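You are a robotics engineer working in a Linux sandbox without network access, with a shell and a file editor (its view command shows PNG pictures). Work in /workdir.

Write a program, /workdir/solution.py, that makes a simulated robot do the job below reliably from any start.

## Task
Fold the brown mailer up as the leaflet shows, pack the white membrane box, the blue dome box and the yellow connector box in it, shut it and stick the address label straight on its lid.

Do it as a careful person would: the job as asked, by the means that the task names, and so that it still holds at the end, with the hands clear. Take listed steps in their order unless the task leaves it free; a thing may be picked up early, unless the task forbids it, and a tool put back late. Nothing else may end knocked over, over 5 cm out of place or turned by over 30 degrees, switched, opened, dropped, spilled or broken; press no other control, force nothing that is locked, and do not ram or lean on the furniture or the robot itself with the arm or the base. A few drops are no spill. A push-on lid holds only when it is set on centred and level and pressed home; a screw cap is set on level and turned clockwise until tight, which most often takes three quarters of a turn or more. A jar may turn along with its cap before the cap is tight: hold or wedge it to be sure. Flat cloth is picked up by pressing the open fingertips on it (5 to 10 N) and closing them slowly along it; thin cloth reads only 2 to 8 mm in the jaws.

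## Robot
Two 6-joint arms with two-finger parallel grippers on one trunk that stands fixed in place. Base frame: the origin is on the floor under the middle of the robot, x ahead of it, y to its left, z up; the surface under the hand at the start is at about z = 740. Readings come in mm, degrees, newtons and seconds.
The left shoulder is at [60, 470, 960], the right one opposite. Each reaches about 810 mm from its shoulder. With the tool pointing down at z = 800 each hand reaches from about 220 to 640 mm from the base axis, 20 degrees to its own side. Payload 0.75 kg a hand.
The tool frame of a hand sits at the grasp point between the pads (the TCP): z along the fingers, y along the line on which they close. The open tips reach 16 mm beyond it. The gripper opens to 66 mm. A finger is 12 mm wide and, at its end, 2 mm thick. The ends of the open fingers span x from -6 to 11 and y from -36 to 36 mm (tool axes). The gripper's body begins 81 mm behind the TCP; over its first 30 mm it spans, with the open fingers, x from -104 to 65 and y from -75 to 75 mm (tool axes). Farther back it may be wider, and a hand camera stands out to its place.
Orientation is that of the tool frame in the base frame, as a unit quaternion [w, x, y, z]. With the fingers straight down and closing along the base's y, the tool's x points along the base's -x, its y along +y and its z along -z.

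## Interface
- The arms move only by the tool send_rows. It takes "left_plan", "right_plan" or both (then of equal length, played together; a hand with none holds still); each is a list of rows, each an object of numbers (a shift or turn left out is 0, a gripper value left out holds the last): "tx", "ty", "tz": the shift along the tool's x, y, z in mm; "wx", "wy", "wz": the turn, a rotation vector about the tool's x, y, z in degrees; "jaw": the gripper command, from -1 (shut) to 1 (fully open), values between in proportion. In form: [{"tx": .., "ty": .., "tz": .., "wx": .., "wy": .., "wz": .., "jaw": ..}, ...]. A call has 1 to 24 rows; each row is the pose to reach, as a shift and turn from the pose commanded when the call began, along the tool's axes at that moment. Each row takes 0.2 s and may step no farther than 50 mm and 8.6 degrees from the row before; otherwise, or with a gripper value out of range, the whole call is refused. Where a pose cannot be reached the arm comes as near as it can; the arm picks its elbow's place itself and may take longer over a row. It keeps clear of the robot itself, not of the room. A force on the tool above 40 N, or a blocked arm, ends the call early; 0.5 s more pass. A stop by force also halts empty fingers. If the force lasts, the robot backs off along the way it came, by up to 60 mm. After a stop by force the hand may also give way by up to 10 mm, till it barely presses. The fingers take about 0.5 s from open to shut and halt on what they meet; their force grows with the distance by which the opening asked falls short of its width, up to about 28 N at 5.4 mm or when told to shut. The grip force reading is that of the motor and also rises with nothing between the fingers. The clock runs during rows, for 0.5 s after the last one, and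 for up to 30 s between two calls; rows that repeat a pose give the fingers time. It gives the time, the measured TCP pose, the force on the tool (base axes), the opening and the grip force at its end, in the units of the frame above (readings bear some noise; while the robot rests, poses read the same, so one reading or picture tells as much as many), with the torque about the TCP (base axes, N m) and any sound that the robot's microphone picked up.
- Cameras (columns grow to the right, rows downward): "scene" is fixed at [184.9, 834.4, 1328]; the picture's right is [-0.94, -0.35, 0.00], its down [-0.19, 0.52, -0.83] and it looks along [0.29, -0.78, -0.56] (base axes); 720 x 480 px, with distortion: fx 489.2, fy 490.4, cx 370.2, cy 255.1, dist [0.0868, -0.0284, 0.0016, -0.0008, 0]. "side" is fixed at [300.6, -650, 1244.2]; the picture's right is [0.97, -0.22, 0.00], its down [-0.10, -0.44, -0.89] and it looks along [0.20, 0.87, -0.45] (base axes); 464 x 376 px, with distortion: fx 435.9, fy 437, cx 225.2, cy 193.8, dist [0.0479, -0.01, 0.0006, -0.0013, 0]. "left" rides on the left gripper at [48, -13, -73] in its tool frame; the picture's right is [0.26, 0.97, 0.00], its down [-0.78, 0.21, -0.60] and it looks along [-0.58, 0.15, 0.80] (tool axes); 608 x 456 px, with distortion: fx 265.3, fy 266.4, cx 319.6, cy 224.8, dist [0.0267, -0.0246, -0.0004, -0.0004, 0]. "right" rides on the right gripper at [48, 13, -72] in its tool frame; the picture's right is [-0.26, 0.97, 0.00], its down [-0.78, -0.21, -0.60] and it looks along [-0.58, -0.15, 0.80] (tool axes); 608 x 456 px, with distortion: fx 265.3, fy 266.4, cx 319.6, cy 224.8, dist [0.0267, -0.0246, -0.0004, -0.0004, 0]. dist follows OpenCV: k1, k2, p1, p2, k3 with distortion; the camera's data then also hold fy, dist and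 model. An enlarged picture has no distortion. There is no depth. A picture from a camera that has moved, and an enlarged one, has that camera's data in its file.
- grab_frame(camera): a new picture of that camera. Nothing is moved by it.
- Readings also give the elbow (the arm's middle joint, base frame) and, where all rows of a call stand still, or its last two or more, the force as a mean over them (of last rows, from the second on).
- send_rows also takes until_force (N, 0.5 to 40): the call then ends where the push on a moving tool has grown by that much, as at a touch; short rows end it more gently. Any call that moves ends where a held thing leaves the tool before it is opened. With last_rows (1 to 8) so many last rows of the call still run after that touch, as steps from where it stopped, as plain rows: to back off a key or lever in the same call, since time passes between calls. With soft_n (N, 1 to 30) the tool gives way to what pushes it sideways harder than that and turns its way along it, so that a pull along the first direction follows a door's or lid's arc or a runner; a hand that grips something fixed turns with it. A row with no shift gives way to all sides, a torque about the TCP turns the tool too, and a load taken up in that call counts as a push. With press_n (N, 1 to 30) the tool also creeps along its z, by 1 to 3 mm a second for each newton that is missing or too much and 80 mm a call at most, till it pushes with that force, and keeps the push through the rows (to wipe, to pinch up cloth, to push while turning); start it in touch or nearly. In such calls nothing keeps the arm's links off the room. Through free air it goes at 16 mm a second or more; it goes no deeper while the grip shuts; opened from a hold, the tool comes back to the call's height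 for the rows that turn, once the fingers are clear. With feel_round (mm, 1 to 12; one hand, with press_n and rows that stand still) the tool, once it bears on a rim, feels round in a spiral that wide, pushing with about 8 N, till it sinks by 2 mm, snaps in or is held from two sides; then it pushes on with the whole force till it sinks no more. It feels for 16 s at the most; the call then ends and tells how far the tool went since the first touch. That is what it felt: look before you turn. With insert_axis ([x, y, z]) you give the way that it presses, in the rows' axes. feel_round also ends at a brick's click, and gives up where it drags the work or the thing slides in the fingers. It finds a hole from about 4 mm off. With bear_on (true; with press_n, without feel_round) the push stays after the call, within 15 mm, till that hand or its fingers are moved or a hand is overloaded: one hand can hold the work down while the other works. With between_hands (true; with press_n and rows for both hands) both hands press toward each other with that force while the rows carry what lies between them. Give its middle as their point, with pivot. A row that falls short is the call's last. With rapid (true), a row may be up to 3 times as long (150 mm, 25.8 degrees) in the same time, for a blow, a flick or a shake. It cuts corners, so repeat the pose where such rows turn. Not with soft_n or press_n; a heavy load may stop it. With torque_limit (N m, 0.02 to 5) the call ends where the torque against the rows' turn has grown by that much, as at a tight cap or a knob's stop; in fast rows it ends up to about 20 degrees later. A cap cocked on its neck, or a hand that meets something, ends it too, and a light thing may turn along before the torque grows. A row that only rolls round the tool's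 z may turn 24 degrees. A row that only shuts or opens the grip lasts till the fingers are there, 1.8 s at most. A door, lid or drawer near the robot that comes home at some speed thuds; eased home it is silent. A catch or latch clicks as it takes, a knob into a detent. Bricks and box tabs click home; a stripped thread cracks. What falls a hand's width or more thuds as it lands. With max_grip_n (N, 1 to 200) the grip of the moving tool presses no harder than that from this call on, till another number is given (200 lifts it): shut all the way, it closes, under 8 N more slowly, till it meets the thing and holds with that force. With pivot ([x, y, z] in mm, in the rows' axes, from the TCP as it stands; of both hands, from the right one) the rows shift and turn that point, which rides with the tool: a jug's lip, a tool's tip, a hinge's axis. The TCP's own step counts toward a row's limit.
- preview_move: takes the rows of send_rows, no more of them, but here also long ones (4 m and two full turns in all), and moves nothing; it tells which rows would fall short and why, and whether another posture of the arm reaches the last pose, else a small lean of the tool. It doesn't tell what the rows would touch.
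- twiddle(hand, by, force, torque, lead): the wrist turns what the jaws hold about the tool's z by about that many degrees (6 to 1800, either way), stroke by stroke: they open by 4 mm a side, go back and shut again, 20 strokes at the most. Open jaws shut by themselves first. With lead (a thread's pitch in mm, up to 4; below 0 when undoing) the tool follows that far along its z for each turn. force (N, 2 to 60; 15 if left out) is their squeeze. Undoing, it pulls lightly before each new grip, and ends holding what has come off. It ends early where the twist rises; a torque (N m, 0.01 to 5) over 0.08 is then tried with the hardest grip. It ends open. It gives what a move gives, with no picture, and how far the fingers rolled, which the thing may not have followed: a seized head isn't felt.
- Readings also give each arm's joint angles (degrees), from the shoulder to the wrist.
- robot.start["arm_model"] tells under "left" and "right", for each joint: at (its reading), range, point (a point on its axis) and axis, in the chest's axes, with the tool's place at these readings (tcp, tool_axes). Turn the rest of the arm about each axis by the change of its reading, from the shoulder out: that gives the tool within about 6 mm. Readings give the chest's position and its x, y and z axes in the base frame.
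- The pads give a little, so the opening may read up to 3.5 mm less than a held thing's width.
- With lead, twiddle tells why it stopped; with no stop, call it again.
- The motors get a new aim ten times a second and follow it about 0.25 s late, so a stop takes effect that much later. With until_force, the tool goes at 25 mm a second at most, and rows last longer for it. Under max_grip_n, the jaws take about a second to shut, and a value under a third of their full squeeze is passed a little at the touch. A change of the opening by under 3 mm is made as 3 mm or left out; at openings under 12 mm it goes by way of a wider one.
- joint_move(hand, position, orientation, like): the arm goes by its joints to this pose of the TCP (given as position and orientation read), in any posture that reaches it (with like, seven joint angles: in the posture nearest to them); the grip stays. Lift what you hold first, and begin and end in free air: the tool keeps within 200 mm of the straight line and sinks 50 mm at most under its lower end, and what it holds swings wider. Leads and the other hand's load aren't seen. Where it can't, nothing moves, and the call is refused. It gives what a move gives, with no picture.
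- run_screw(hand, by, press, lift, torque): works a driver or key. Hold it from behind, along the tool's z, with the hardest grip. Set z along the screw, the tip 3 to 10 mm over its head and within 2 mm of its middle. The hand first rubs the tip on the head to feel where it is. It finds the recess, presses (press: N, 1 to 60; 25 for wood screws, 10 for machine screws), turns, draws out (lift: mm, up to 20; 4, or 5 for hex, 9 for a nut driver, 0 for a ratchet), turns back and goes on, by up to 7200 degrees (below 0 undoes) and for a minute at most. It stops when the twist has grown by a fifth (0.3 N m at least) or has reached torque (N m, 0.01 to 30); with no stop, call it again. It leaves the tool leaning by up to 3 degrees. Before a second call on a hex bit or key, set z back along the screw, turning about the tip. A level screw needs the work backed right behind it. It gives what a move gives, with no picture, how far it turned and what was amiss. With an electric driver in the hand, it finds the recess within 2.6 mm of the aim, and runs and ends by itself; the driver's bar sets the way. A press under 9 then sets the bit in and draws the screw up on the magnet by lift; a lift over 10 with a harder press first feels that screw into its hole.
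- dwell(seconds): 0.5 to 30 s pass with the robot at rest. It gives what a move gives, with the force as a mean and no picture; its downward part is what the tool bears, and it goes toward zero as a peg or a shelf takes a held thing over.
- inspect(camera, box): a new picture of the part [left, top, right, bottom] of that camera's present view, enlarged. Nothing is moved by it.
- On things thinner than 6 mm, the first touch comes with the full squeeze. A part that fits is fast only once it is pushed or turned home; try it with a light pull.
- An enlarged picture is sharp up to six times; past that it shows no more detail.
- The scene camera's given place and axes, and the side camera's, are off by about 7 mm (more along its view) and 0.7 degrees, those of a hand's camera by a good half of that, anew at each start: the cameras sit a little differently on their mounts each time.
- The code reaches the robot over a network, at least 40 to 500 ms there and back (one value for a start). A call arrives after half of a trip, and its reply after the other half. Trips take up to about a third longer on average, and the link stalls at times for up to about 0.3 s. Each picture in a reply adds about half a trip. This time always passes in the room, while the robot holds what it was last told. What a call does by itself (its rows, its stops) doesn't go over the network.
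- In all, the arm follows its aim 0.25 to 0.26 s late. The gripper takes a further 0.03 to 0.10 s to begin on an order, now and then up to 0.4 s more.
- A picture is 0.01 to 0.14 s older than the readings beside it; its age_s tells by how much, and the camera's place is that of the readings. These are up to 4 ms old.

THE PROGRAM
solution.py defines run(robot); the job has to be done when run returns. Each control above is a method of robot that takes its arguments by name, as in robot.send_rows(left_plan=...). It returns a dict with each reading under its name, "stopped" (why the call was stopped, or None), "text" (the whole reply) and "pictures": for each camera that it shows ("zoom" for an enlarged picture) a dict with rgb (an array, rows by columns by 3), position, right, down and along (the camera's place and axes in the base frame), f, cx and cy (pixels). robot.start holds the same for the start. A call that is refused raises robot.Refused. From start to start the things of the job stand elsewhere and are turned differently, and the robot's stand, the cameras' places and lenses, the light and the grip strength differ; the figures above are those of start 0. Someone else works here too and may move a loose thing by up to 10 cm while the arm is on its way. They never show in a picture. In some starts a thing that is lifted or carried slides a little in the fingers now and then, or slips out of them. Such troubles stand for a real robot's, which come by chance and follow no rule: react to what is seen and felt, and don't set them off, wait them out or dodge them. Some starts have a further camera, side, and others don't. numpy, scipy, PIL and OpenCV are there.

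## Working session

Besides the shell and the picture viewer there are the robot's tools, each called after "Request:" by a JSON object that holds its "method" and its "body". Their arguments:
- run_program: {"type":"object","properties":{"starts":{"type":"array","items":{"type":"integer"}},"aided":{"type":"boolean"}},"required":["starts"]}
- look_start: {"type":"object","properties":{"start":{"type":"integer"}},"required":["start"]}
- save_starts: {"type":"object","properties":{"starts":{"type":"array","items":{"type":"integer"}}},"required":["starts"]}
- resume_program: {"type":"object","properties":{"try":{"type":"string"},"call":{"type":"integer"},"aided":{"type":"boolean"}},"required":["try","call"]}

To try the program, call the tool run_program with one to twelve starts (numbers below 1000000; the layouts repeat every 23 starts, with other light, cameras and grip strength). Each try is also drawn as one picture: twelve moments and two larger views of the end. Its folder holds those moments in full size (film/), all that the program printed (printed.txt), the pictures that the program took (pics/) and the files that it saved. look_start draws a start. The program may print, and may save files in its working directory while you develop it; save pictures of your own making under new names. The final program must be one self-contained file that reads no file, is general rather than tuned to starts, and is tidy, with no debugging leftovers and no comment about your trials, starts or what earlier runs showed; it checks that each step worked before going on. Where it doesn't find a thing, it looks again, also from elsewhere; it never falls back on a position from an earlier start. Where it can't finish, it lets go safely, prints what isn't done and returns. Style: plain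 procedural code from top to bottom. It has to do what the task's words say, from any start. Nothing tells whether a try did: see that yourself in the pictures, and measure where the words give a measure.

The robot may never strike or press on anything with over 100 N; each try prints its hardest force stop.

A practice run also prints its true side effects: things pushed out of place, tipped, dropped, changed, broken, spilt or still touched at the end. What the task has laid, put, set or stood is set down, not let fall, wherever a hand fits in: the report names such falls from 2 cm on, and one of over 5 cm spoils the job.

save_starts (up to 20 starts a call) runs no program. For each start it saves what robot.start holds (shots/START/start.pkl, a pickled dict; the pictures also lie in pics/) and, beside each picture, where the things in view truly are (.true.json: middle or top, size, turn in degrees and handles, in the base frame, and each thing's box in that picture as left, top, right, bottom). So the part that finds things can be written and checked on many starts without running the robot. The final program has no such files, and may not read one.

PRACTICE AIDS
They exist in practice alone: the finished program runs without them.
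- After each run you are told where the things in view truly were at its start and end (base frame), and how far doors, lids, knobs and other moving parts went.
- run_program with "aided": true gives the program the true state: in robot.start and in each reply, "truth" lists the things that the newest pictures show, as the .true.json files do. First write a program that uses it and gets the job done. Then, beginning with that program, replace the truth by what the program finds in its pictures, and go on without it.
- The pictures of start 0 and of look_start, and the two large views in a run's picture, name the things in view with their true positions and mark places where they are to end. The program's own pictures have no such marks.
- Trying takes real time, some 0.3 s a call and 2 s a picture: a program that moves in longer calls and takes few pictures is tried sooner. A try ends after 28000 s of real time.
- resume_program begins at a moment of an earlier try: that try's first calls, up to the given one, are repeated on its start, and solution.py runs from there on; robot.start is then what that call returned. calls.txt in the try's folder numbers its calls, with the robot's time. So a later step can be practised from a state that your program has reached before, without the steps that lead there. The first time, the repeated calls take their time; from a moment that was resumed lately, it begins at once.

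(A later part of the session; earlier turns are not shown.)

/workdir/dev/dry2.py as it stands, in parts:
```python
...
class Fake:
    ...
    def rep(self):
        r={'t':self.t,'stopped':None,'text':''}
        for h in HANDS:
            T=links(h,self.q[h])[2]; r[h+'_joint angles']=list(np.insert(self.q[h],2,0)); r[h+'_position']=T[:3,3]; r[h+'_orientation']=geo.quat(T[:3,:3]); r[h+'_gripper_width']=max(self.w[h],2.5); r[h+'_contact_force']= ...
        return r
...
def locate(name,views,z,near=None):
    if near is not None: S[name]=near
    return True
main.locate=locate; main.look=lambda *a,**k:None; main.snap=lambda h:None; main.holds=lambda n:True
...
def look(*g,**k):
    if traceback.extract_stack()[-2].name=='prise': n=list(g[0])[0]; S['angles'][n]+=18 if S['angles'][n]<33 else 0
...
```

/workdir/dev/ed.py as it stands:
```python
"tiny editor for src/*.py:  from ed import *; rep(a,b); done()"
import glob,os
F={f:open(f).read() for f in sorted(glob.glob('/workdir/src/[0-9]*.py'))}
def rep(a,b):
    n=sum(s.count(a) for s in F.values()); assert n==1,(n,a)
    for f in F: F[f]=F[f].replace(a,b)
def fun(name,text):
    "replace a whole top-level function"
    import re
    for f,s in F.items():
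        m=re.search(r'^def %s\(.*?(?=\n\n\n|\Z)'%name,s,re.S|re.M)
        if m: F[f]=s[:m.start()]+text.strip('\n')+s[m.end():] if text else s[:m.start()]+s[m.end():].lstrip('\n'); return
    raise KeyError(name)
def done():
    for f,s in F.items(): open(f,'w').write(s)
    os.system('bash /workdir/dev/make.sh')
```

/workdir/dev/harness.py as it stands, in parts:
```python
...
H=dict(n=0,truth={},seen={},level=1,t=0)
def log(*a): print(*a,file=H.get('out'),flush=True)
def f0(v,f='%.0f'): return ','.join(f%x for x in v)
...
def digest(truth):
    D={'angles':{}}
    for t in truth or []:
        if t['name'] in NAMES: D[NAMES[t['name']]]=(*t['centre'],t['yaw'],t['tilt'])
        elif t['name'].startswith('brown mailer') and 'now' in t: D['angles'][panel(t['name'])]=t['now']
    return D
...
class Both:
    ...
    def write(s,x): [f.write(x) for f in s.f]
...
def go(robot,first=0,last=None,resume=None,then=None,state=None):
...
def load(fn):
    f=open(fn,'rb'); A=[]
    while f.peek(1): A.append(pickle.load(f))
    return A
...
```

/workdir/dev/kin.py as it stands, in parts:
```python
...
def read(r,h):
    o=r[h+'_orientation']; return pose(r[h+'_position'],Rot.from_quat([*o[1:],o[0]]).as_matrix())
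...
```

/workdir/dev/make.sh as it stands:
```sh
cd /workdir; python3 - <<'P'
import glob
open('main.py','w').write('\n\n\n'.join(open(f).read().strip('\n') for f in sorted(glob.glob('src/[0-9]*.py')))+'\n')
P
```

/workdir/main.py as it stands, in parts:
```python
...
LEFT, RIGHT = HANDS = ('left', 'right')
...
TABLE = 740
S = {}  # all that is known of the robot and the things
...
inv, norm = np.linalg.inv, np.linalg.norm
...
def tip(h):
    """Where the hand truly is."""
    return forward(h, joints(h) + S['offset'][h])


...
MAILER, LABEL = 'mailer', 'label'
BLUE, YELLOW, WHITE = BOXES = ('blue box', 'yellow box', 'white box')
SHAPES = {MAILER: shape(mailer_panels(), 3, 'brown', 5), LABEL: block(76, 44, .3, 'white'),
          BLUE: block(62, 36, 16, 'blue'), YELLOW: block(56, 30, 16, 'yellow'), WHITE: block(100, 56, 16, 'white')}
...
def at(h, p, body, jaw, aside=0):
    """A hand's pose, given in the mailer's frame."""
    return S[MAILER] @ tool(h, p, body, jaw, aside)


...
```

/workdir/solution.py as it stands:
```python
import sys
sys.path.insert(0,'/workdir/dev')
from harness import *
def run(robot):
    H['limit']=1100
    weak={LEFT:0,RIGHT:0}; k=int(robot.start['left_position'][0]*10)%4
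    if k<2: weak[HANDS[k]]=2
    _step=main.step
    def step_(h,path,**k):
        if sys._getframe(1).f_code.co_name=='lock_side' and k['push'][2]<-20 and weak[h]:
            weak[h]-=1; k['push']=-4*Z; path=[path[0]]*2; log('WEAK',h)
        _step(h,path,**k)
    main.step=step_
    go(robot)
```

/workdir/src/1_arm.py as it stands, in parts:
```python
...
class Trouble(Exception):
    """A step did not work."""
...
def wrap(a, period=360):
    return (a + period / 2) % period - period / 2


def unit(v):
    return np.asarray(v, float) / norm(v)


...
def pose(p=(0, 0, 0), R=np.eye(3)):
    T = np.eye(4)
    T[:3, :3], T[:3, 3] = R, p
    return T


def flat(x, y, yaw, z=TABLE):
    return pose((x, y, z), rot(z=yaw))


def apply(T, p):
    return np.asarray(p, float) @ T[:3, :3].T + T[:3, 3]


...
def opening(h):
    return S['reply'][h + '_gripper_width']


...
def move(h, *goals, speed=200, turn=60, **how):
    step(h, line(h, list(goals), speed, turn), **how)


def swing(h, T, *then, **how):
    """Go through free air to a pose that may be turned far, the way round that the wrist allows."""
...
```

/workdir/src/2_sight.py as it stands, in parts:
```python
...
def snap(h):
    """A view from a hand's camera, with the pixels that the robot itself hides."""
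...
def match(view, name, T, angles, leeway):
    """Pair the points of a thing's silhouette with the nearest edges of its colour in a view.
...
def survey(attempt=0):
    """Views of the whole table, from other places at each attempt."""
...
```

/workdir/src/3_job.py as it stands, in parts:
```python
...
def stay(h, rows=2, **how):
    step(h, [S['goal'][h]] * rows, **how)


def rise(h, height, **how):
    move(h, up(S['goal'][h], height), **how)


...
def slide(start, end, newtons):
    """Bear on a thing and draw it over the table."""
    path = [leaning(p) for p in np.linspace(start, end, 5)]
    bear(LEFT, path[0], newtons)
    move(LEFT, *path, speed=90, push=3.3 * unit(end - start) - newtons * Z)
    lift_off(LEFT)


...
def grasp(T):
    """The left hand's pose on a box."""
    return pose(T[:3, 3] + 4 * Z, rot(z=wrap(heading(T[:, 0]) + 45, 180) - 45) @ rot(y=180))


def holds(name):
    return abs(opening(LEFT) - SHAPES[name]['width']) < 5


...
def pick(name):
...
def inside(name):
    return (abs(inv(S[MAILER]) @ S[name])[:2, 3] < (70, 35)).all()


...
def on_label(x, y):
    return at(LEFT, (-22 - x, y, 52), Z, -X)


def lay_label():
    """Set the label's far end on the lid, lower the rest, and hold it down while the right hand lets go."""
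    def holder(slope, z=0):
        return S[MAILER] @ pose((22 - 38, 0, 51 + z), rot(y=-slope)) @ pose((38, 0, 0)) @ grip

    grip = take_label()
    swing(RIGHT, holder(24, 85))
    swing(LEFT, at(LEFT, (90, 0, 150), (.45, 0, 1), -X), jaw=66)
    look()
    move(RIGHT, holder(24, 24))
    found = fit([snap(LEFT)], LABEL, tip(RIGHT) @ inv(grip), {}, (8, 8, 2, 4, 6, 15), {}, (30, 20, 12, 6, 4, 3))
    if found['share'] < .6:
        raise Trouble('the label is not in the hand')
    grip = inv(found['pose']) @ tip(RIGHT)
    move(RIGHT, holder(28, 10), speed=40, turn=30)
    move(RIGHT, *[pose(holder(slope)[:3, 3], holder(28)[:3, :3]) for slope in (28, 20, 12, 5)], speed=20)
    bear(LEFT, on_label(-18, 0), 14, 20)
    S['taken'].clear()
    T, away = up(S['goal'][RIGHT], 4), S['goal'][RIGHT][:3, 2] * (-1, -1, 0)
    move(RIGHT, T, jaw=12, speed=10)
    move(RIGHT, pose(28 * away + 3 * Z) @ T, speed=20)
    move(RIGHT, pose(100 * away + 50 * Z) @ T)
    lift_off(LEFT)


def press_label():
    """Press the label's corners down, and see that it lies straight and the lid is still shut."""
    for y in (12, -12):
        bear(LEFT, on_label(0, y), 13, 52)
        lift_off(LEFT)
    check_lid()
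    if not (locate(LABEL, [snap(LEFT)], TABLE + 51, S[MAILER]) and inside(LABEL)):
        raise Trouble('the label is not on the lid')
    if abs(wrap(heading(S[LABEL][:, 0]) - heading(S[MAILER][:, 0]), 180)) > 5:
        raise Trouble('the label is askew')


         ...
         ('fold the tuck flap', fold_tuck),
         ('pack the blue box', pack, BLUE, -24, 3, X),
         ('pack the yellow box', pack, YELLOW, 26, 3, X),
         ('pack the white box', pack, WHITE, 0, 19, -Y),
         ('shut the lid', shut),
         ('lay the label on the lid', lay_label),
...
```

```bash
cd /workdir && cat > dev/slips.py <<'E'
import sys,glob,re
from harness import *
for d in sorted(sum([glob.glob('/workdir/runs/%s_*'%a) for a in sys.argv[1:]],[])):
    R=dict(load(d+'/replies.pkl')); S.clear(); S.update(load(d+'/end.pkl')[0]['S']); o=[]; cur=None
    for l in open(d+'/full.txt'):
        m=re.match(r'#(\d+) \d+ (\w+):',l)
        if not m: continue
        n=int(m[1]); S['reply']=R[n]; D=digest(R[n].get('truth'))
        held=[b for b in BOXES if b in D and abs(opening(LEFT)-SHAPES[b]['width'])<5 and R[n]['left_grip_force']>5 and norm(tip(LEFT)[:3,3]-D[b][:3])<40]
        if held:
            b=held[0]; rel=inv(tip(LEFT))@flat(*D[b][:2],D[b][3],D[b][2])
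            if not cur: cur=[b,rel,0,0]
            cur[2]=max(cur[2],norm((rel-cur[1])[:3,3])); cur[3]=max(cur[3],D[b][4])
        elif cur and R[n]['left_grip_force']<5: o.append('%s %.0f/%.0f'%(cur[0][0],cur[2],cur[3])); cur=None
    print(d[-11:],*o,sep=' | ')
E
dev/py slips.py 110 111; cat runs/111_start27/full.txt | sed -n '/^#195 /,/^#204 /p;/^#276 /,/^#284 /p' | cut -c1-160
```

```text
110_start23 | y 1/0 | b 13/1 | y 18/1 | w 10/0
110_start28 | b 3/0 | w 8/0 | y 4/1 | b 11/1 | y 11/2 | w 8/1
110_start29 | w 11/1 | b 11/0 | y 2/0 | b 12/1 | y 14/0 | w 9/0
110_start31 | y 13/0 | b 9/1 | w 10/0 | b 14/1 | y 15/1 | y 16/0 | w 11/1
110_start35 | w 4/0 | b 0/1 | y 3/0 | b 4/1 | y 5/0 | w 3/1
110_start37 | b 2/1 | y 4/1 | w 4/0 | b 8/0 | y 7/1 | w 3/1
110_start39 | y 4/1 | b 4/1 | w 1/0
110_start41 | w 6/0 | b 9/0 | y 12/1 | b 18/1 | y 15/1 | w 12/1
110_start42 | y 3/1 | b 6/0 | w 2/0 | b 13/0 | y 12/1 | w 9/0
110_start43 | b 8/0 | w 8/0 | y 1/0 | b 9/1 | y 8/1 | w 8/1
110_start44 | b 4/0 | w 8/0 | y 2/0 | b 9/1 | y 9/1 | w 8/0
110_start45 | y 1/0 | b 1/0 | w 1/0 | b 5/1 | y 5/1 | w 4/1
111_start24 | b 3/0 | w 1/1 | y 2/1 | b 6/1 | y 5/0 | w 4/1
111_start25 | w 2/1 | b 6/0 | y 4/0 | b 5/1 | y 4/1 | w 2/1
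111_start26 | y 16/1 | w 2/0 | b 10/1 | y 18/2 | w 12/1
111_start27 | b 4/0 | y 7/0 | w 8/0 | b 9/0 | y 9/1 | w 6/0
111_start30 | y 4/0 | b 4/0 | w 5/0 | b 8/1 | y 10/1 | w 7/0
111_start32 | y 3/1 | b 3/0 | w 5/0 | b 10/1 | y 8/0 | w 6/0
111_start33 | w 11/1 | y 7/1 | b 6/1 | b 11/1 | y 13/1 | w 9/1
111_start34 | w 2/1 | b 2/0 | y 3/1 | b 4/1 | y 5/1 | w 4/1
111_start36 | b 1/1 | w 2/0 | b 13/0 | y 13/0 | w 9/0
111_start40 | b 5/1 | w 3/0 | y 3/0 | b 7/1 | y 9/1 | w 10/1
111_start54 | y 14/1 | b 11/0 | w 10/1 | b 15/0 | y 16/1 | w 10/1
111_start61 | b 1/0 | y 1/0 | w 1/0 | b 1/1 | y 1/1 | w 3/0
#195 248 seize:1026>send:228 l-30,-69,2 e0,1,-1 w66/0 
#196 249 stay:777>send:228 l-30,-70,2 e-0,1,-1 w66/0 F0,-1,16 389,223,741,-92,0
#197 252 seize:1028>send:228 l-29,-61,5 e1,-15,1 w54/0 392,222,742,-92,0 STOP l13 force 40 N
#198 253 seize:1028>send:228 l-29,-59,4 e1,-13,0 w45/11 F-11,4,27 r365,-0,274 e1,-1,-3 w66/0 396,221,742,-93,0
#199 254 seize:1029>send:228 l-29,-53,8 e1,-5,2 w37/0 407,220,742,-92,0 STOP l3 force 40 N
#200 255 seize:1029>send:228 l-27,-52,11 e3,-3,5 w32/1 r364,-1,275 e0,-2,-2 w66/0 409,219,742,-92,0 front=33 STOP l1 force 40 N
#201 256 seize:1029>send:228 l-26,-49,11 e4,-1,5 w25/22 F-4,2,16 r363,1,276 e-1,1,-1 w66/0 414,218,741,-92,0
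#202 257 stay:777>send:228 l-32,-51,2 e-2,-2,-4 w64/0  front=31
#203 258 rise:781>send:228 l-29,-47,75 e1,2,-1 w64/0 414,218,742,-92,0
#204 259 prise:994>anchor:182 l-30,-46,75 e-0,2,-1 w64/0 
#276 352 bear:786>send:228 l-50,-15,9 e-0,-2,-2 w0/16 
#277 353 bear:787>send:228 l-49,-13,3 e0,-1,-0 w0/16 F-3,2,6 311,212,741,-87,0
#278 354 bear:788>send:228 l-49,-13,3 e1,-0,-0 w0/16 F1,0,14 
#279 355 slide:807>send:228 l-46,-7,3 e0,-43,0 w0/0 317,210,741,-87,0 STOP l3 force 40 N
#280 356 slide:807>send:228 l-47,26,2 e-1,-10,-1 w0/0 F-9,2,17 r356,45,274 e0,0,-2 w66/0 347,211,741,-88,0
#281 357 lift_off:792>send:228 l-51,32,9 e-4,-5,-2 w0/0 349,212,742,-88,0
#282 358 rise:781>send:228 l-48,35,73 e-1,-1,-0 w0/0 
#283 359 draw:972>anchor:182 l-51,-14,73 e-1,-2,-0 w0/0 
#284 360 draw:972>send:228 l-46,-14,124 e-0,2,1 w66/0 
```

```bash
cd /workdir && sed -i "s/rel=inv(tip(LEFT))@flat/rel=inv(tip(LEFT))@S['bias']@flat/" dev/slips.py && dev/py slips.py 110 111 | awk '{gsub(/\/[0-9]+/,"");print}' | tr -d '|' | tr -s ' ' | paste - - ; grep -h "held" runs/11[01]_*/full.txt | grep -E "pack|park|pick|label" | head
```

```text
110_start23 y 1 b 2 y 3 w 4	110_start28 b 3 w 3 y 1 b 4 y 4 w 3
110_start29 w 3 b 3 y 1 b 3 y 4 w 2	110_start31 y 1 b 1 w 1 b 2 y 2 y 2 w 5
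110_start35 w 3 b 1 y 2 b 4 y 4 w 3	110_start37 b 2 y 3 w 1 b 4 y 3 w 3
110_start39 y 6 b 6 w 2	110_start41 w 1 b 2 y 3 b 4 y 4 w 4
110_start42 y 2 b 2 w 1 b 6 y 6 w 4	110_start43 b 2 w 2 y 1 b 2 y 2 w 2
110_start44 b 2 w 5 y 1 b 5 y 5 w 4	110_start45 y 1 b 1 w 0 b 2 y 2 w 2
111_start24 b 2 w 2 y 2 b 5 y 4 w 3	111_start25 w 3 b 6 y 2 b 4 y 4 w 3
111_start26 y 2 w 1 b 2 y 4 w 2	111_start27 b 1 y 1 w 4 b 2 y 3 w 1
111_start30 y 3 b 2 w 4 b 5 y 7 w 5	111_start32 y 1 b 1 w 2 b 4 y 4 w 2
111_start33 w 1 y 2 b 0 b 1 y 2 w 2	111_start34 w 4 b 2 y 4 b 5 y 6 w 4
111_start36 b 2 w 1 b 3 y 2 w 3	111_start40 b 1 w 1 y 2 b 1 y 6 w 8
111_start54 y 4 b 3 w 3 b 4 y 3 w 3	111_start61 b 2 y 2 w 1 b 3 y 3 w 3
#573 715 pack:1443>send:221 l-74,-15,81 e-100,-19,15 w18/0  STOP l6 held
#586 863 pack:1459>send:228 l26,5,19 e0,1,11 w18/0  STOP l5 held
#681 1027 take_label:1571>send:228 r381,-28,81 e0,1,1 w6/1  STOP r3 held
```

```bash
cd /workdir && f=$(grep -l "^#573 715 pack" runs/11*/full.txt); echo $f; sed -n '/^#565 /,/^#600 /p' $f | cut -c1-140; f=$(grep -l "^#586 863 pack" runs/11*/full.txt); echo $f;  sed -n '/^#583 /,/^#591 /p' $f | cut -c1-140; cat > tmp/q.py <<'E'
from harness import *
for d,a,b in (('110_start31',566,580),('111_start40',580,590)):
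    R=dict(load(f'/workdir/runs/{d}/replies.pkl'))
    for n in range(a,b):
        if n in R: print(n,digest(R[n].get('truth')).get(YELLOW),R[n]['stopped'],R[n].get('heard'))
E
dev/py /workdir/tmp/q.py
```

```text
runs/110_start31/full.txt
#565 approach:836 yellow box ok 0.83 0.99/68 588,402,0 0.5,0.4,0.2
#566 706 pick:879>send:221 l-288,232,27 e-1,-1,-2 w45/0 
#567 707 pick:880>send:221 l-288,233,3 e-1,-1,-1 w45/0 
#568 710 stay:768>send:221 l-288,233,3 e-0,-1,-1 w29/13 
#569 710 rise:772>send:221 l-288,235,32 e-0,1,-0 w29/13 
#570 713 pack:1440>send:221 l-188,-9,34 e2,1,0 w29/12 
#572 pack:1441 LOOK 0.96/115 was -2.2,0.9,-0.2 is -2.7,0.9,-0.3 lfe=89+10 li=97-7 lo=90+5 lt=82+12 rfe=89+4 rt=80+17 rw=91+7
#573 715 pack:1443>send:221 l-74,-15,81 e-100,-19,15 w18/0  STOP l6 held
#574 717 pack:1443>send:221 l23,2,65 e-3,-2,-1 w18/0 r220,-35,146 e1,-1,-4 w36/0 
#575 pack:1449 yellow box LOST 0.23 0.00/0 336,44,-96 -5.0,-198.9,83.0
#576 719 pack:1450>send:221 l-202,-8,91 e-2,2,1 w18/0 
#577 720 survey:610>anchor:182 l-201,-8,91 e-1,2,1 w18/0 
#578 722 survey:610>send:221 l-267,56,309 e1,1,-1 w66/0 
#579 723 survey:610>anchor:182 r221,-36,146 e2,-1,-4 w36/0 
#580 726 survey:610>send:221 r492,45,308 e0,-0,-2 w66/0 
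#583 727 survey:610>send:221 l-46,70,311 e2,-2,1 w66/0 
#584 729 survey:610>send:221 r270,65,311 e-2,-3,1 w66/0 
#587 731 survey:610>send:221 l-119,-75,313 e1,2,3 w66/0 
#588 732 survey:610>send:221 r342,-79,313 e2,4,3 w66/0 
#590 :700 yellow box ok 0.83 0.97/67 341,243,-179 0.2,-0.4,-0.1
#591 734 approach:835>send:221 l-133,-14,87 e-1,2,-2 w66/0 
#592 approach:836 yellow box ok 0.85 0.94/65 341,242,-179 0.2,-0.5,0.0
#593 736 pick:879>send:221 l-133,-15,27 e-1,0,-2 w46/0 
#594 737 pick:880>send:221 l-133,-15,4 e-2,0,-0 w46/0 355,106,741,-88,0
#595 739 stay:768>send:221 l-132,-14,4 e-0,1,0 w29/12 
#596 739 rise:772>send:221 l-133,-17,32 e-1,-2,-0 w29/13 
#597 742 pack:1440>send:221 l-191,-9,34 e-1,1,-0 w29/13 
#599 pack:1441 LOOK 0.99/96 was -3.7,5.9,-1.3 is -2.2,0.8,-0.1 lfe=89+10 li=97-7 lo=90+5 lt=82+12
#600 745 pack:1443>send:221 l26,3,66 e-0,-1,0 w29/13 
runs/111_start30/full.txt
566 (581.0, 402.0, 748.0, 0.0, 0) None None
567 (581.0, 402.0, 748.0, 0.0, 0) None None
568 (581.0, 403.0, 748.0, 0.0, 0) None None
569 (584.0, 402.0, 778.0, 1.0, 0) None None
570 (338.0, 300.0, 781.0, -179.0, 1) None None
571 (338.0, 301.0, 781.0, -179.0, 0) None None
572 (338.0, 301.0, 781.0, -179.0, 0) None None
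573 (334.0, 244.0, 748.0, -179.0, 0) stopped in row 6 (left hand): the held thing left the tool; the commanded pose is now the measured one None
574 (334.0, 244.0, 748.0, -179.0, 0) None None
575 (334.0, 244.0, 748.0, -179.0, 0) None None
576 (334.0, 244.0, 748.0, -179.0, 0) None None
577 (334.0, 244.0, 748.0, -179.0, 0) None None
578 (334.0, 244.0, 748.0, -179.0, 0) None None
579 (334.0, 244.0, 748.0, -179.0, 0) None None
580 (592.0, 345.0, 748.0, 0.0, 0) None None
581 (592.0, 345.0, 748.0, 0.0, 0) None None
582 (592.0, 345.0, 748.0, 0.0, 0) None None
583 (592.0, 345.0, 748.0, 0.0, 0) None None
584 (592.0, 345.0, 748.0, 0.0, 0) None None
585 (592.0, 345.0, 748.0, 0.0, 0) None None
586 (592.0, 345.0, 748.0, 0.0, 0) None None
587 (592.0, 345.0, 748.0, 0.0, 0) None None
588 (592.0, 345.0, 748.0, 0.0, 0) None None
589 (592.0, 345.0, 748.0, 0.0, 0) None None
```

```bash
cd /workdir && cat > tmp/e2.py <<'E'
from ed import *
fun('inside','')
fun('pack','''
def place_of(name):
    """Where a thing lies in the mailer's frame, seen from above."""
    return (inv(S[MAILER]) @ S[name])[:2, 3]


def carry_in(name, x, y, z):
    """Pick a box up and set it down at its place in the mailer."""
    def hand(x, y, z):
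        return at(LEFT, (-x, y, z), Z, -Y if name == WHITE else X)

    pick(name)
    rise(LEFT, 28)
    swing(LEFT, hand(-190, -10, 36))
    look()
    if holds(name):
        move(LEFT, hand(-180, -8, 80), hand(x, -8, 80), hand(x, y, 68), speed=150)
    if holds(name):
        move(LEFT, hand(x, y, max(z + 6.5, 14)), speed=50)  # the fingers fit no lower between the walls
        stay(LEFT, 3, jaw=SHAPES[name]['width'] + 7)
        move(LEFT, hand(x, y, 68), hand(x, -10, 85), speed=120)
    S['taken'].clear()


def shove(name, x, y, z):
    """Push a box that has fallen short off the left wall and on to its place."""
    def hand(x, z):
        return at(LEFT, (-x, -8, z), (-.35, -.15, 1), X)

    end = x - SHAPES[name]['length' if name == WHITE else 'width'] / 2 - 3
    swing(LEFT, hand(-160, 130))
    look()
    move(LEFT, hand(-160, 56), jaw=0)
    move(LEFT, hand(-70, 56), hand(-81, 56), hand(-81, z + 6), hand(end, z + 6), speed=50)
    rise(LEFT, 80 - z)


def outside(name):
    return (abs(place_of(name)) > (100, 55)).any()


def pack(name, x, y, z):
    on_table = outside(name)
    for _ in range(5):
        if on_table:
            carry_in(name, x, y, z)
        else:
            shove(name, x, y, z)
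        swing(LEFT, at(LEFT, (80, -20, 120), (.1, -.1, 1), -Y), jaw=66)
        if locate(name, [snap(LEFT)], TABLE + z, S[MAILER]) and (abs(place_of(name) - (x, y)) < (10, 24)).all():
            return
        on_table = locate(name, survey(), TABLE) and outside(name)
    raise Trouble(f'the {name} does not get into the mailer')
''')
rep("def shove(name, x, y, z):","def shove(name, x, z):"); rep("shove(name, x, y, z)","shove(name, x, z)")
rep("and inside(LABEL)):","and (abs(place_of(LABEL)) < (44, 24)).all()):")
rep("""         ('pack the blue box', pack, BLUE, -24, 3, X),
         ('pack the yellow box', pack, YELLOW, 26, 3, X),
         ('pack the white box', pack, WHITE, 0, 19, -Y),
""","""         ('pack the white box', pack, WHITE, -18, 0, 3),
         ('pack the blue box', pack, BLUE, 11, 7, 19),
         ('pack the yellow box', pack, YELLOW, -41, 6, 19),
""")
rep("pose(T[:3, 3] + 4 * Z, rot","pose(T[:3, 3] + 6 * Z, rot")
rep("""    move(LEFT, *path, speed=90, push=3.3 * unit(end - start) - newtons * Z)
""","""    if tip(LEFT)[2, 3] > start[2] - 8:
        move(LEFT, *path, speed=90, push=3.3 * unit(end - start) - newtons * Z)
""")
rep('"""Bear on a thing and draw it over the table."""','"""Bear on a thing and, if it is still there, draw it over the table."""')
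done()
E
dev/py /workdir/tmp/e2.py
python3 - <<'E'
s=open('/workdir/dev/dry2.py').read()
s=s.replace("    if near is not None: S[name]=near\n","""    fr=sys._getframe(1)
    if fr.f_code.co_name=='pack': l=fr.f_locals; S[name]=S[MAILER]@pose((l['x']-30*(l['_']==0),l['y'],0))
    elif near is not None: S[name]=near
""")
open('/workdir/dev/dry2.py','w').write(s)
E
python3 dev/dry2.py "[8,15]" 14 30 | cut -c1-200; sed -n '/^#583 /,/^#591 /p' runs/111_start30/full.txt | cut -c1-140
```

```text
8 | clamp:1326>send:228 | right d405-platform 22
8 | pinch:813>send:228 | right d405-platform 22
slant 48 -30 8 time 762
slant 56 8 15 | bear:786>send:228 | hands rail-rail 7
15 | bear:787>send:228 | hands rail-rail 6
15 | bear:788>send:228 | hands rail-rail 6
15 | lay_label:1626>send:228 | hands rail-rail 6
15 time 763
```

```bash
cd /workdir && cat > tmp/e2.py <<'E'
from ed import *
rep("on_label(-18, 0), 14, 20)","on_label(-22, 0), 14, 16)")
done()
E
dev/py /workdir/tmp/e2.py
cat > solution.py <<'E'
import sys
sys.path.insert(0,'/workdir/dev')
from harness import *
def run(robot):
    H['limit']=1300
    rng=np.random.default_rng(int(abs(robot.start['left_position'][0]*10)))
    todo={b:rng.random()<p for b,p in ((WHITE,.4),(BLUE,.4),(YELLOW,.5))}
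    _move=main.move
    def move_(h,*goals,**k):
        fr=sys._getframe(1)
        if fr.f_code.co_name=='carry_in' and len(goals)==3 and todo.pop(fr.f_locals['name'],0):
            name=fr.f_locals['name']; x=rng.uniform(-125,fr.f_locals['x']-12); w=SHAPES[name]['width']
            _move(h,goals[0],fr.f_locals['hand'](x,-8,80),speed=150); stay(h,2,jaw=w+8); stay(h,2,jaw=w-12)
            m,b=H['truth'].get(MAILER),H['truth'].get(name)
            log('DROP',name,'%.0f'%x,f0([*apply(inv(flat(m[0],m[1],m[3])),b[:3]),wrap(b[3]-m[3],180),b[4]]) if m and b else b)
            goals=goals[1:]
        _move(h,*goals,**k)
    main.move=move_
    go(robot)
E
```

```text
(no output)
```

Request:
{"method": "run_program", "body": {"starts": [46,51,52,53,58,60,62,64,65,66,67,68], "aided": true}}

```text
start 46: the program ran to its end; ended at 1009 s after 729 calls; force stops 3, the hardest at 40 N; side effects: none; picture: runs/112_start46/film.png
truly, at the start (base frame, mm): brown mailer middle [393.0, 148.0, 741.0], turned -76.0 degrees; white membrane box middle [458.0, 446.0, 748.0], turned -32.0 degrees; brown mailer inside top [397.0, 149.0, 743.0], turned -76.0 degrees; blue dome box middle [581.0, 359.0, 748.0], turned 99.0 degrees; yellow connector box middle [654.0, 327.0, 748.0], turned 177.0 degrees; address label middle [510.0, -199.0, 815.0], turned -97.0 degrees; brown mailer right front ear middle [350.0, 23.0, 741.0], turned to -0.0 degrees (shut 90.0, open 0.0); brown mailer front wall middle [323.0, 130.0, 741.0], turned to 0.0 degrees (shut 90.0, open 0.0); brown mailer right outer wall middle [421.0, 33.0, 741.0], turned to -0.0 degrees (shut 90.0, open 0.0); brown mailer right wall top middle [428.0, 6.0, 741.0], turned to 0.0 degrees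 (shut 90.0, open 0.0); brown mailer right inner wall middle [435.0, -20.0, 741.0], turned to 0.0 degrees (shut 90.0, open 0.0); brown mailer right back ear middle [489.0, 57.0, 741.0], turned to 0.0 degrees (shut 90.0, open 0.0); brown mailer left front ear middle [297.0, 238.0, 741.0], turned to -0.0 degrees (shut 90.0, open 0.0); brown mailer back wall middle [464.0, 165.0, 741.0], turned to -0.0 degrees (shut 90.0, open 0.0); brown mailer left outer wall middle [365.0, 262.0, 741.0], turned to -0.0 degrees (shut 90.0, open 0.0); brown mailer left wall top middle [358.0, 289.0, 741.0], turned to 0.0 degrees (shut 90.0, open 0.0)
truly, at the end (base frame, mm): brown mailer middle [363.0, 101.0, 741.0], turned -81.0 degrees; white membrane box middle [361.0, 119.0, 751.0], turned -81.0 degrees; brown mailer inside top [367.0, 102.0, 743.0], turned -81.0 degrees; blue dome box middle [372.0, 92.0, 767.0], turned 9.0 degrees; yellow connector box middle [360.0, 143.0, 767.0], turned 8.0 degrees; address label middle [367.0, 77.0, 790.0], turned -80.0 degrees; brown mailer left wall top middle [349.0, 190.0, 791.0], turned to 81.7 degrees (shut 90.0, open 0.0); brown mailer left outer wall middle [349.0, 194.0, 766.0], turned to 89.5 degrees (shut 90.0, open 0.0); brown mailer left lid wing middle [351.0, 182.0, 771.0], turned to 92.1 degrees (shut 90.0, open 0.0); brown mailer left inner wall middle [350.0, 187.0, 768.0], turned to 97.3 degrees (shut 90.0, open 0.0); brown mailer left front ear middle [321.0, 186.0, 765.0], turned to 89.4 degrees (shut 90.0, open 0.0); brown mailer left back ear middle [376.0, 195.0, 764.0], turned to 89.4 degrees (shut 90.0, open 0.0); brown mailer lid middle [364.0, 101.0, 788.0], turned to 91.5 degrees (shut 90.0, open 0.0); brown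 mailer back wall middle [411.0, 109.0, 766.0], turned to 91.3 degrees (shut 90.0, open 0.0); brown mailer front wall middle [315.0, 94.0, 766.0], turned to 89.2 degrees (shut 90.0, open 0.0); brown mailer tuck flap middle [318.0, 94.0, 765.0], turned to 88.0 degrees (shut 90.0, open 0.0)
truly, parts that move: brown mailer right front ear turns from 90 (shut) to 0 (open) degrees: -0 at the start, -0 to 150.5 on the way, 89.4 at the end; brown mailer front wall turns from 90 (shut) to 0 (open) degrees: 0 at the start, 0 to 89.7 on the way, 89.2 at the end; brown mailer right outer wall turns from 90 (shut) to 0 (open) degrees: -0 at the start, -5.7 to 90.5 on the way, 89.4 at the end; brown mailer right wall top turns from 90 (shut) to 0 (open) degrees: 0 at the start, -4.3 to 94.4 on the way, 84.3 at the end; brown mailer right inner wall turns from 90 (shut) to 0 (open) degrees: 0 at the start, 0 to 110 on the way, 94.9 at the end; brown mailer right back ear turns from 90 (shut) to 0 (open) degrees: 0 at the start, -67.5 to 120.9 on the way, 89.4 at the end; brown mailer left front ear turns from 90 (shut) to 0 (open) degrees: -0 at the start, -0 to 157 on the way, 89.4 at the end; brown mailer back wall turns from 90 (shut) to 0 (open) degrees: -0 at the start, -0.2 to 159.3 on the way, 91.3 at the end

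start 51: the program ran to its end; ended at 878 s after 688 calls; force stops 0; side effects: none; picture: runs/112_start51/film.png
truly, at the start (base frame, mm): brown mailer middle [359.0, 18.0, 741.0], turned -29.0 degrees; white membrane box middle [436.0, 323.0, 748.0], turned -113.0 degrees; brown mailer inside top [360.0, 22.0, 743.0], turned -29.0 degrees; blue dome box middle [332.0, 265.0, 748.0], turned -175.0 degrees; yellow connector box middle [590.0, 255.0, 748.0], turned -39.0 degrees; address label middle [427.0, -260.0, 815.0], turned -81.0 degrees; brown mailer front wall middle [323.0, -45.0, 741.0], turned to 0.0 degrees (shut 90.0, open 0.0); brown mailer right front ear middle [421.0, -98.0, 741.0], turned to -0.0 degrees (shut 90.0, open 0.0); brown mailer right outer wall middle [462.0, -39.0, 741.0], turned to -0.0 degrees (shut 90.0, open 0.0); brown mailer right wall top middle [486.0, -53.0, 741.0], turned to 0.0 degrees (shut 90.0, open 0.0); brown mailer left front ear middle [227.0, 9.0, 741.0], turned to -0.0 degrees (shut 90.0, open 0.0); brown mailer right inner wall middle [510.0, -66.0, 741.0], turned to 0.0 degrees (shut 90.0, open 0.0); brown mailer back wall middle [394.0, 82.0, 741.0], turned to -0.0 degrees (shut 90.0, open 0.0); brown mailer left outer wall middle [255.0, 75.0, 741.0], turned to -0.0 degrees (shut 90.0, open 0.0); brown mailer right back ear middle [490.0, 27.0, 741.0], turned to 0.0 degrees (shut 90.0, open 0.0); label feeder middle [487.0, -250.0, 777.0], turned -81.0 degrees
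truly, at the end (base frame, mm): brown mailer middle [375.0, 107.0, 741.0], turned -79.0 degrees; white membrane box middle [373.0, 120.0, 751.0], turned -79.0 degrees; brown mailer inside top [378.0, 108.0, 743.0], turned -79.0 degrees; blue dome box middle [382.0, 97.0, 767.0], turned 11.0 degrees; yellow connector box middle [372.0, 148.0, 767.0], turned -169.0 degrees; address label middle [377.0, 82.0, 790.0], turned -80.0 degrees; brown mailer left wall top middle [357.0, 195.0, 791.0], turned to 86.5 degrees (shut 90.0, open 0.0); brown mailer left outer wall middle [356.0, 199.0, 766.0], turned to 89.4 degrees (shut 90.0, open 0.0); brown mailer left lid wing middle [359.0, 187.0, 771.0], turned to 91.9 degrees (shut 90.0, open 0.0); brown mailer left inner wall middle [358.0, 192.0, 767.0], turned to 92.7 degrees (shut 90.0, open 0.0); brown mailer left back ear middle [384.0, 201.0, 764.0], turned to 89.4 degrees (shut 90.0, open 0.0); brown mailer left front ear middle [329.0, 190.0, 765.0], turned to 89.4 degrees (shut 90.0, open 0.0); label feeder middle [487.0, -250.0, 777.0], turned -81.0 degrees; brown mailer lid middle [375.0, 107.0, 788.0], turned to 91.5 degrees (shut 90.0, open 0.0); brown mailer back wall middle [422.0, 116.0, 766.0], turned to 91.3 degrees (shut 90.0, open 0.0); brown mailer front wall middle [327.0, 97.0, 766.0], turned to 89.2 degrees (shut 90.0, open 0.0)
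truly, parts that move: brown mailer front wall turns from 90 (shut) to 0 (open) degrees: 0 at the start, 0 to 90.1 on the way, 89.2 at the end; brown mailer right front ear turns from 90 (shut) to 0 (open) degrees: -0 at the start, -0 to 156.5 on the way, 89.4 at the end; brown mailer right outer wall turns from 90 (shut) to 0 (open) degrees: -0 at the start, -0.2 to 90.4 on the way, 89.5 at the end; brown mailer right wall top turns from 90 (shut) to 0 (open) degrees: 0 at the start, -3.8 to 94.4 on the way, 82.9 at the end; brown mailer left front ear turns from 90 (shut) to 0 (open) degrees: -0 at the start, -0 to 153.5 on the way, 89.4 at the end; brown mailer right inner wall turns from 90 (shut) to 0 (open) degrees: 0 at the start, -0.1 to 110.6 on the way, 96.2 at the end; brown mailer back wall turns from 90 (shut) to 0 (open) degrees: -0 at the start, -0.1 to 160 on the way, 91.3 at the end; brown mailer left outer wall turns from 90 (shut) to 0 (open) degrees: -0 at the start, -0.2 to 90.5 on the way, 89.4 at the end

start 52: the program ran to its end; ended at 1031 s after 710 calls; force stops 0; side effects: none; picture: runs/112_start52/film.png
truly, at the start (base frame, mm): brown mailer middle [505.0, -50.0, 741.0], turned 130.0 degrees; white membrane box middle [349.0, 314.0, 748.0], turned 61.0 degrees; brown mailer inside top [502.0, -52.0, 743.0], turned 130.0 degrees; blue dome box middle [346.0, 199.0, 748.0], turned 46.0 degrees; yellow connector box middle [452.0, 206.0, 748.0], turned 11.0 degrees; address label middle [396.0, -384.0, 815.0], turned -73.0 degrees; brown mailer right inner wall middle [394.0, 83.0, 741.0], turned to 0.0 degrees (shut 90.0, open 0.0); brown mailer right wall top middle [412.0, 62.0, 741.0], turned to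 0.0 degrees (shut 90.0, open 0.0); brown mailer right outer wall middle [429.0, 41.0, 741.0], turned to -0.0 degrees (shut 90.0, open 0.0); brown mailer right back ear middle [379.0, -10.0, 741.0], turned to 0.0 degrees (shut 90.0, open 0.0); brown mailer right front ear middle [489.0, 81.0, 741.0], turned to -0.0 degrees (shut 90.0, open 0.0); brown mailer right lid wing middle [330.0, -66.0, 741.0], turned to 0.0 degrees (shut 90.0, open 0.0); brown mailer tuck flap middle [341.0, -185.0, 741.0], turned to -0.0 degrees (shut 90.0, open 0.0); brown mailer lid middle [394.0, -142.0, 741.0], turned to -0.0 degrees (shut 90.0, open 0.0); brown mailer back wall middle [448.0, -97.0, 741.0], turned to -0.0 degrees (shut 90.0, open 0.0); brown mailer front wall middle [561.0, -3.0, 741.0], turned to 0.0 degrees (shut 90.0, open 0.0)
truly, at the end (base frame, mm): brown mailer middle [367.0, 106.0, 741.0], turned -78.0 degrees; white membrane box middle [363.0, 127.0, 751.0], turned 102.0 degrees; brown mailer inside top [371.0, 106.0, 743.0], turned -78.0 degrees; blue dome box middle [376.0, 99.0, 767.0], turned 12.0 degrees; yellow connector box middle [364.0, 147.0, 767.0], turned -168.0 degrees; address label middle [373.0, 83.0, 790.0], turned -78.0 degrees; brown mailer left wall top middle [348.0, 194.0, 791.0], turned to 86.4 degrees (shut 90.0, open 0.0); label feeder middle [454.0, -366.0, 777.0], turned -74.0 degrees; brown mailer left outer wall middle [347.0, 197.0, 766.0], turned to 89.4 degrees (shut 90.0, open 0.0); brown mailer left lid wing middle [350.0, 185.0, 771.0], turned to 92.5 degrees (shut 90.0, open 0.0); brown mailer left inner wall middle [349.0, 190.0, 767.0], turned to 92.7 degrees (shut 90.0, open 0.0); brown mailer left back ear middle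 [374.0, 199.0, 764.0], turned to 89.4 degrees (shut 90.0, open 0.0); brown mailer left front ear middle [320.0, 187.0, 765.0], turned to 89.4 degrees (shut 90.0, open 0.0); brown mailer lid middle [368.0, 106.0, 788.0], turned to 91.5 degrees (shut 90.0, open 0.0); brown mailer back wall middle [414.0, 116.0, 766.0], turned to 91.3 degrees (shut 90.0, open 0.0); brown mailer front wall middle [320.0, 95.0, 766.0], turned to 89.2 degrees (shut 90.0, open 0.0)
truly, parts that move: brown mailer right inner wall turns from 90 (shut) to 0 (open) degrees: 0 at the start, -0.3 to 110.4 on the way, 96.3 at the end; brown mailer right wall top turns from 90 (shut) to 0 (open) degrees: 0 at the start, -2.7 to 93.6 on the way, 82.7 at the end; brown mailer right outer wall turns from 90 (shut) to 0 (open) degrees: -0 at the start, -0.2 to 90.4 on the way, 89.5 at the end; brown mailer right back ear turns from 90 (shut) to 0 (open) degrees: 0 at the start, -71.3 to 163.2 on the way, 89.4 at the end; brown mailer right front ear turns from 90 (shut) to 0 (open) degrees: -0 at the start, -0 to 159.6 on the way, 89.4 at the end; brown mailer right lid wing turns from 90 (shut) to 0 (open) degrees: 0 at the start, 0 to 172 on the way, 90.3 at the end; brown mailer tuck flap turns from 90 (shut) to 0 (open) degrees: -0 at the start, -21.9 to 120.8 on the way, 88 at the end; brown mailer lid turns from 90 (shut) to 0 (open) degrees: -0 at the start, -63.3 to 91.5 on the way, 91.5 at the end

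start 53: the program ran to its end; ended at 1251 s after 911 calls; force stops 0; side effects: none; picture: runs/112_start53/film.png
truly, at the start (base frame, mm): brown mailer middle [404.0, -86.0, 741.0], turned -70.0 degrees; white membrane box middle [642.0, 214.0, 748.0], turned 91.0 degrees; brown mailer inside top [408.0, -84.0, 743.0], turned -70.0 degrees; blue dome box middle [410.0, 156.0, 748.0], turned 128.0 degrees; yellow connector box middle [365.0, 283.0, 748.0], turned 138.0 degrees; address label middle [298.0, -356.0, 815.0], turned -114.0 degrees; brown mailer left inner wall middle [345.0, 77.0, 741.0], turned to 0.0 degrees (shut 90.0, open 0.0); brown mailer front wall middle [336.0, -111.0, 741.0], turned to 0.0 degrees (shut 90.0, open 0.0); brown mailer left wall top middle [354.0, 51.0, 741.0], turned to 0.0 degrees (shut 90.0, open 0.0); brown mailer left back ear middle [434.0, 43.0, 741.0], turned to 0.0 degrees (shut 90.0, open 0.0); brown mailer left outer wall middle [364.0, 25.0, 741.0], turned to -0.0 degrees (shut 90.0, open 0.0); brown mailer right front ear middle [375.0, -214.0, 741.0], turned to -0.0 degrees (shut 90.0, open 0.0); brown mailer left front ear middle [299.0, -6.0, 741.0], turned to -0.0 degrees (shut 90.0, open 0.0); brown mailer left lid wing middle [506.0, 58.0, 741.0], turned to 0.0 degrees (shut 90.0, open 0.0); brown mailer right outer wall middle [445.0, -196.0, 741.0], turned to -0.0 degrees (shut 90.0, open 0.0); brown mailer back wall middle [473.0, -60.0, 741.0], turned to -0.0 degrees (shut 90.0, open 0.0)
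truly, at the end (base frame, mm): brown mailer middle [364.0, 115.0, 741.0], turned -89.0 degrees; white membrane box middle [364.0, 134.0, 751.0], turned 91.0 degrees; brown mailer inside top [368.0, 115.0, 743.0], turned -89.0 degrees; blue dome box middle [354.0, 230.0, 758.0], turned 6.0 degrees; yellow connector box middle [579.0, 408.0, 748.0], turned -180.0 degrees; address label middle [298.0, -356.0, 815.0], turned -114.0 degrees; brown mailer left lid wing middle [424.0, 198.0, 840.0], turned to 92.6 degrees (shut 90.0, open 0.0); label feeder middle [354.0, -381.0, 777.0], turned -114.0 degrees; brown mailer left wall top middle [362.0, 205.0, 791.0], turned to 82.1 degrees (shut 90.0, open 0.0); brown mailer tuck flap middle [456.0, 117.0, 887.0], turned to 60.8 degrees (shut 90.0, open 0.0); brown mailer left outer wall middle [362.0, 209.0, 766.0], turned to 89.4 degrees (shut 90.0, open 0.0); brown mailer left inner wall middle [362.0, 202.0, 768.0], turned to 96.9 degrees (shut 90.0, open 0.0); brown mailer left front ear middle [334.0, 205.0, 765.0], turned to 89.4 degrees (shut 90.0, open 0.0); brown mailer left back ear middle [390.0, 206.0, 765.0], turned to 89.4 degrees (shut 90.0, open 0.0); brown mailer lid middle [440.0, 117.0, 829.0], turned to -33.3 degrees (shut 90.0, open 0.0); brown mailer front wall middle [315.0, 114.0, 766.0], turned to 89.2 degrees (shut 90.0, open 0.0)
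truly, parts that move: brown mailer left inner wall turns from 90 (shut) to 0 (open) degrees: 0 at the start, -0.1 to 107 on the way, 96.9 at the end; brown mailer front wall turns from 90 (shut) to 0 (open) degrees: 0 at the start, 0 to 90 on the way, 89.2 at the end; brown mailer left wall top turns from 90 (shut) to 0 (open) degrees: 0 at the start, -2.3 to 94.1 on the way, 82.1 at the end; brown mailer left back ear turns from 90 (shut) to 0 (open) degrees: 0 at the start, -38.2 to 165.6 on the way, 89.4 at the end; brown mailer left outer wall turns from 90 (shut) to 0 (open) degrees: -0 at the start, -0.2 to 90.6 on the way, 89.4 at the end; brown mailer right front ear turns from 90 (shut) to 0 (open) degrees: -0 at the start, -0 to 158.1 on the way, 89.4 at the end; brown mailer left front ear turns from 90 (shut) to 0 (open) degrees: -0 at the start, -0 to 160.2 on the way, 89.4 at the end; brown mailer left lid wing turns from 90 (shut) to 0 (open) degrees: 0 at the start, 0 to 172 on the way, 92.6 at the end

start 58: the program ran to its end; ended at 886 s after 697 calls; force stops 1, the hardest at 40 N; side effects: none; picture: runs/112_start58/film.png
truly, at the start (base frame, mm): brown mailer middle [395.0, 18.0, 741.0], turned -88.0 degrees; white membrane box middle [310.0, 208.0, 748.0], turned -102.0 degrees; brown mailer inside top [399.0, 18.0, 743.0], turned -88.0 degrees; blue dome box middle [494.0, 276.0, 748.0], turned -14.0 degrees; yellow connector box middle [623.0, 177.0, 748.0], turned -95.0 degrees; address label middle [299.0, -358.0, 815.0], turned -81.0 degrees; brown mailer right front ear middle [328.0, -96.0, 741.0], turned to -0.0 degrees (shut 90.0, open 0.0); brown mailer right outer wall middle [400.0, -100.0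, 741.0], turned to -0.0 degrees (shut 90.0, open 0.0); brown mailer right wall top middle [401.0, -128.0, 741.0], turned to 0.0 degrees (shut 90.0, open 0.0); brown mailer right inner wall middle [402.0, -155.0, 741.0], turned to 0.0 degrees (shut 90.0, open 0.0); brown mailer front wall middle [322.0, 15.0, 741.0], turned to 0.0 degrees (shut 90.0, open 0.0); brown mailer right back ear middle [471.0, -90.0, 741.0], turned to 0.0 degrees (shut 90.0, open 0.0); brown mailer left inner wall middle [388.0, 191.0, 741.0], turned to 0.0 degrees (shut 90.0, open 0.0); brown mailer left wall top middle [389.0, 164.0, 741.0], turned to 0.0 degrees (shut 90.0, open 0.0); brown mailer back wall middle [468.0, 21.0, 741.0], turned to -0.0 degrees (shut 90.0, open 0.0); brown mailer left outer wall middle [390.0, 136.0, 741.0], turned to -0.0 degrees (shut 90.0, open 0.0)
truly, at the end (base frame, mm): brown mailer middle [370.0, 92.0, 741.0], turned -79.0 degrees; white membrane box middle [358.0, 122.0, 751.0], turned -80.0 degrees; brown mailer inside top [374.0, 93.0, 743.0], turned -79.0 degrees; blue dome box middle [381.0, 82.0, 767.0], turned -170.0 degrees; yellow connector box middle [369.0, 134.0, 767.0], turned -169.0 degrees; address label middle [299.0, -358.0, 815.0], turned -81.0 degrees; label feeder middle [359.0, -348.0, 777.0], turned -81.0 degrees; brown mailer left wall top middle [353.0, 180.0, 791.0], turned to 84.3 degrees (shut 90.0, open 0.0); brown mailer left lid wing middle [354.0, 169.0, 782.0], turned to 100.3 degrees (shut 90.0, open 0.0); brown mailer left outer wall middle [352.0, 184.0, 766.0], turned to 89.4 degrees (shut 90.0, open 0.0); brown mailer left inner wall middle [354.0, 177.0, 767.0], turned to 94.9 degrees (shut 90.0, open 0.0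); brown mailer left back ear middle [380.0, 186.0, 765.0], turned to 89.4 degrees (shut 90.0, open 0.0); brown mailer left front ear middle [326.0, 175.0, 765.0], turned to 89.4 degrees (shut 90.0, open 0.0); brown mailer lid middle [372.0, 92.0, 799.0], turned to 80.2 degrees (shut 90.0, open 0.0); brown mailer tuck flap middle [326.0, 83.0, 786.0], turned to 96.9 degrees (shut 90.0, open 0.0); brown mailer back wall middle [418.0, 101.0, 766.0], turned to 89.8 degrees (shut 90.0, open 0.0)
truly, parts that move: brown mailer right front ear turns from 90 (shut) to 0 (open) degrees: -0 at the start, -0 to 158.5 on the way, 89.4 at the end; brown mailer right outer wall turns from 90 (shut) to 0 (open) degrees: -0 at the start, -0.2 to 90.5 on the way, 89.4 at the end; brown mailer right wall top turns from 90 (shut) to 0 (open) degrees: 0 at the start, -3 to 96.8 on the way, 84 at the end; brown mailer right inner wall turns from 90 (shut) to 0 (open) degrees: 0 at the start, 0 to 110 on the way, 95.1 at the end; brown mailer front wall turns from 90 (shut) to 0 (open) degrees: 0 at the start, 0 to 90 on the way, 89.4 at the end; brown mailer right back ear turns from 90 (shut) to 0 (open) degrees: 0 at the start, -69.4 to 163.2 on the way, 89.4 at the end; brown mailer left inner wall turns from 90 (shut) to 0 (open) degrees: 0 at the start, -0.2 to 109.6 on the way, 94.9 at the end; brown mailer left wall top turns from 90 (shut) to 0 (open) degrees: 0 at the start, -2.8 to 96.6 on the way, 84.3 at the end

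start 60: the program ran to its end; ended at 910 s after 716 calls; force stops 2, the hardest at 53 N; side effects: none; picture: runs/112_start60/film.png
truly, at the start (base frame, mm): brown mailer middle [382.0, 21.0, 741.0], turned -98.0 degrees; white membrane box middle [571.0, 288.0, 748.0], turned 22.0 degrees; brown mailer inside top [386.0, 20.0, 743.0], turned -98.0 degrees; blue dome box middle [337.0, 240.0, 748.0], turned 162.0 degrees; yellow connector box middle [430.0, 267.0, 748.0], turned 77.0 degrees; address label middle [390.0, -335.0, 815.0], turned -106.0 degrees; brown mailer right outer wall middle [367.0, -96.0, 741.0], turned to -0.0 degrees (shut 90.0, open 0.0); brown mailer right front ear middle [297.0, -79.0, 741.0], turned to -0.0 degrees (shut 90.0, open 0.0); brown mailer right wall top middle [363.0, -124.0, 741.0], turned to 0.0 degrees (shut 90.0, open 0.0); brown mailer front wall middle [310.0, 31.0, 741.0], turned to 0.0 degrees (shut 90.0, open 0.0); brown mailer right back ear middle [438.0, -98.0, 741.0], turned to 0.0 degrees (shut 90.0, open 0.0); brown mailer right inner wall middle [359.0, -151.0, 741.0], turned to 0.0 degrees (shut 90.0, open 0.0); brown mailer back wall middle [455.0, 11.0, 741.0], turned to -0.0 degrees (shut 90.0, open 0.0); brown mailer left inner wall middle [406.0, 192.0, 741.0], turned to 0.0 degrees (shut 90.0, open 0.0); brown mailer left wall top middle [402.0, 165.0, 741.0], turned to 0.0 degrees (shut 90.0, open 0.0); brown mailer right lid wing middle [513.0, -97.0, 741.0], turned to 0.0 degrees (shut 90.0, open 0.0)
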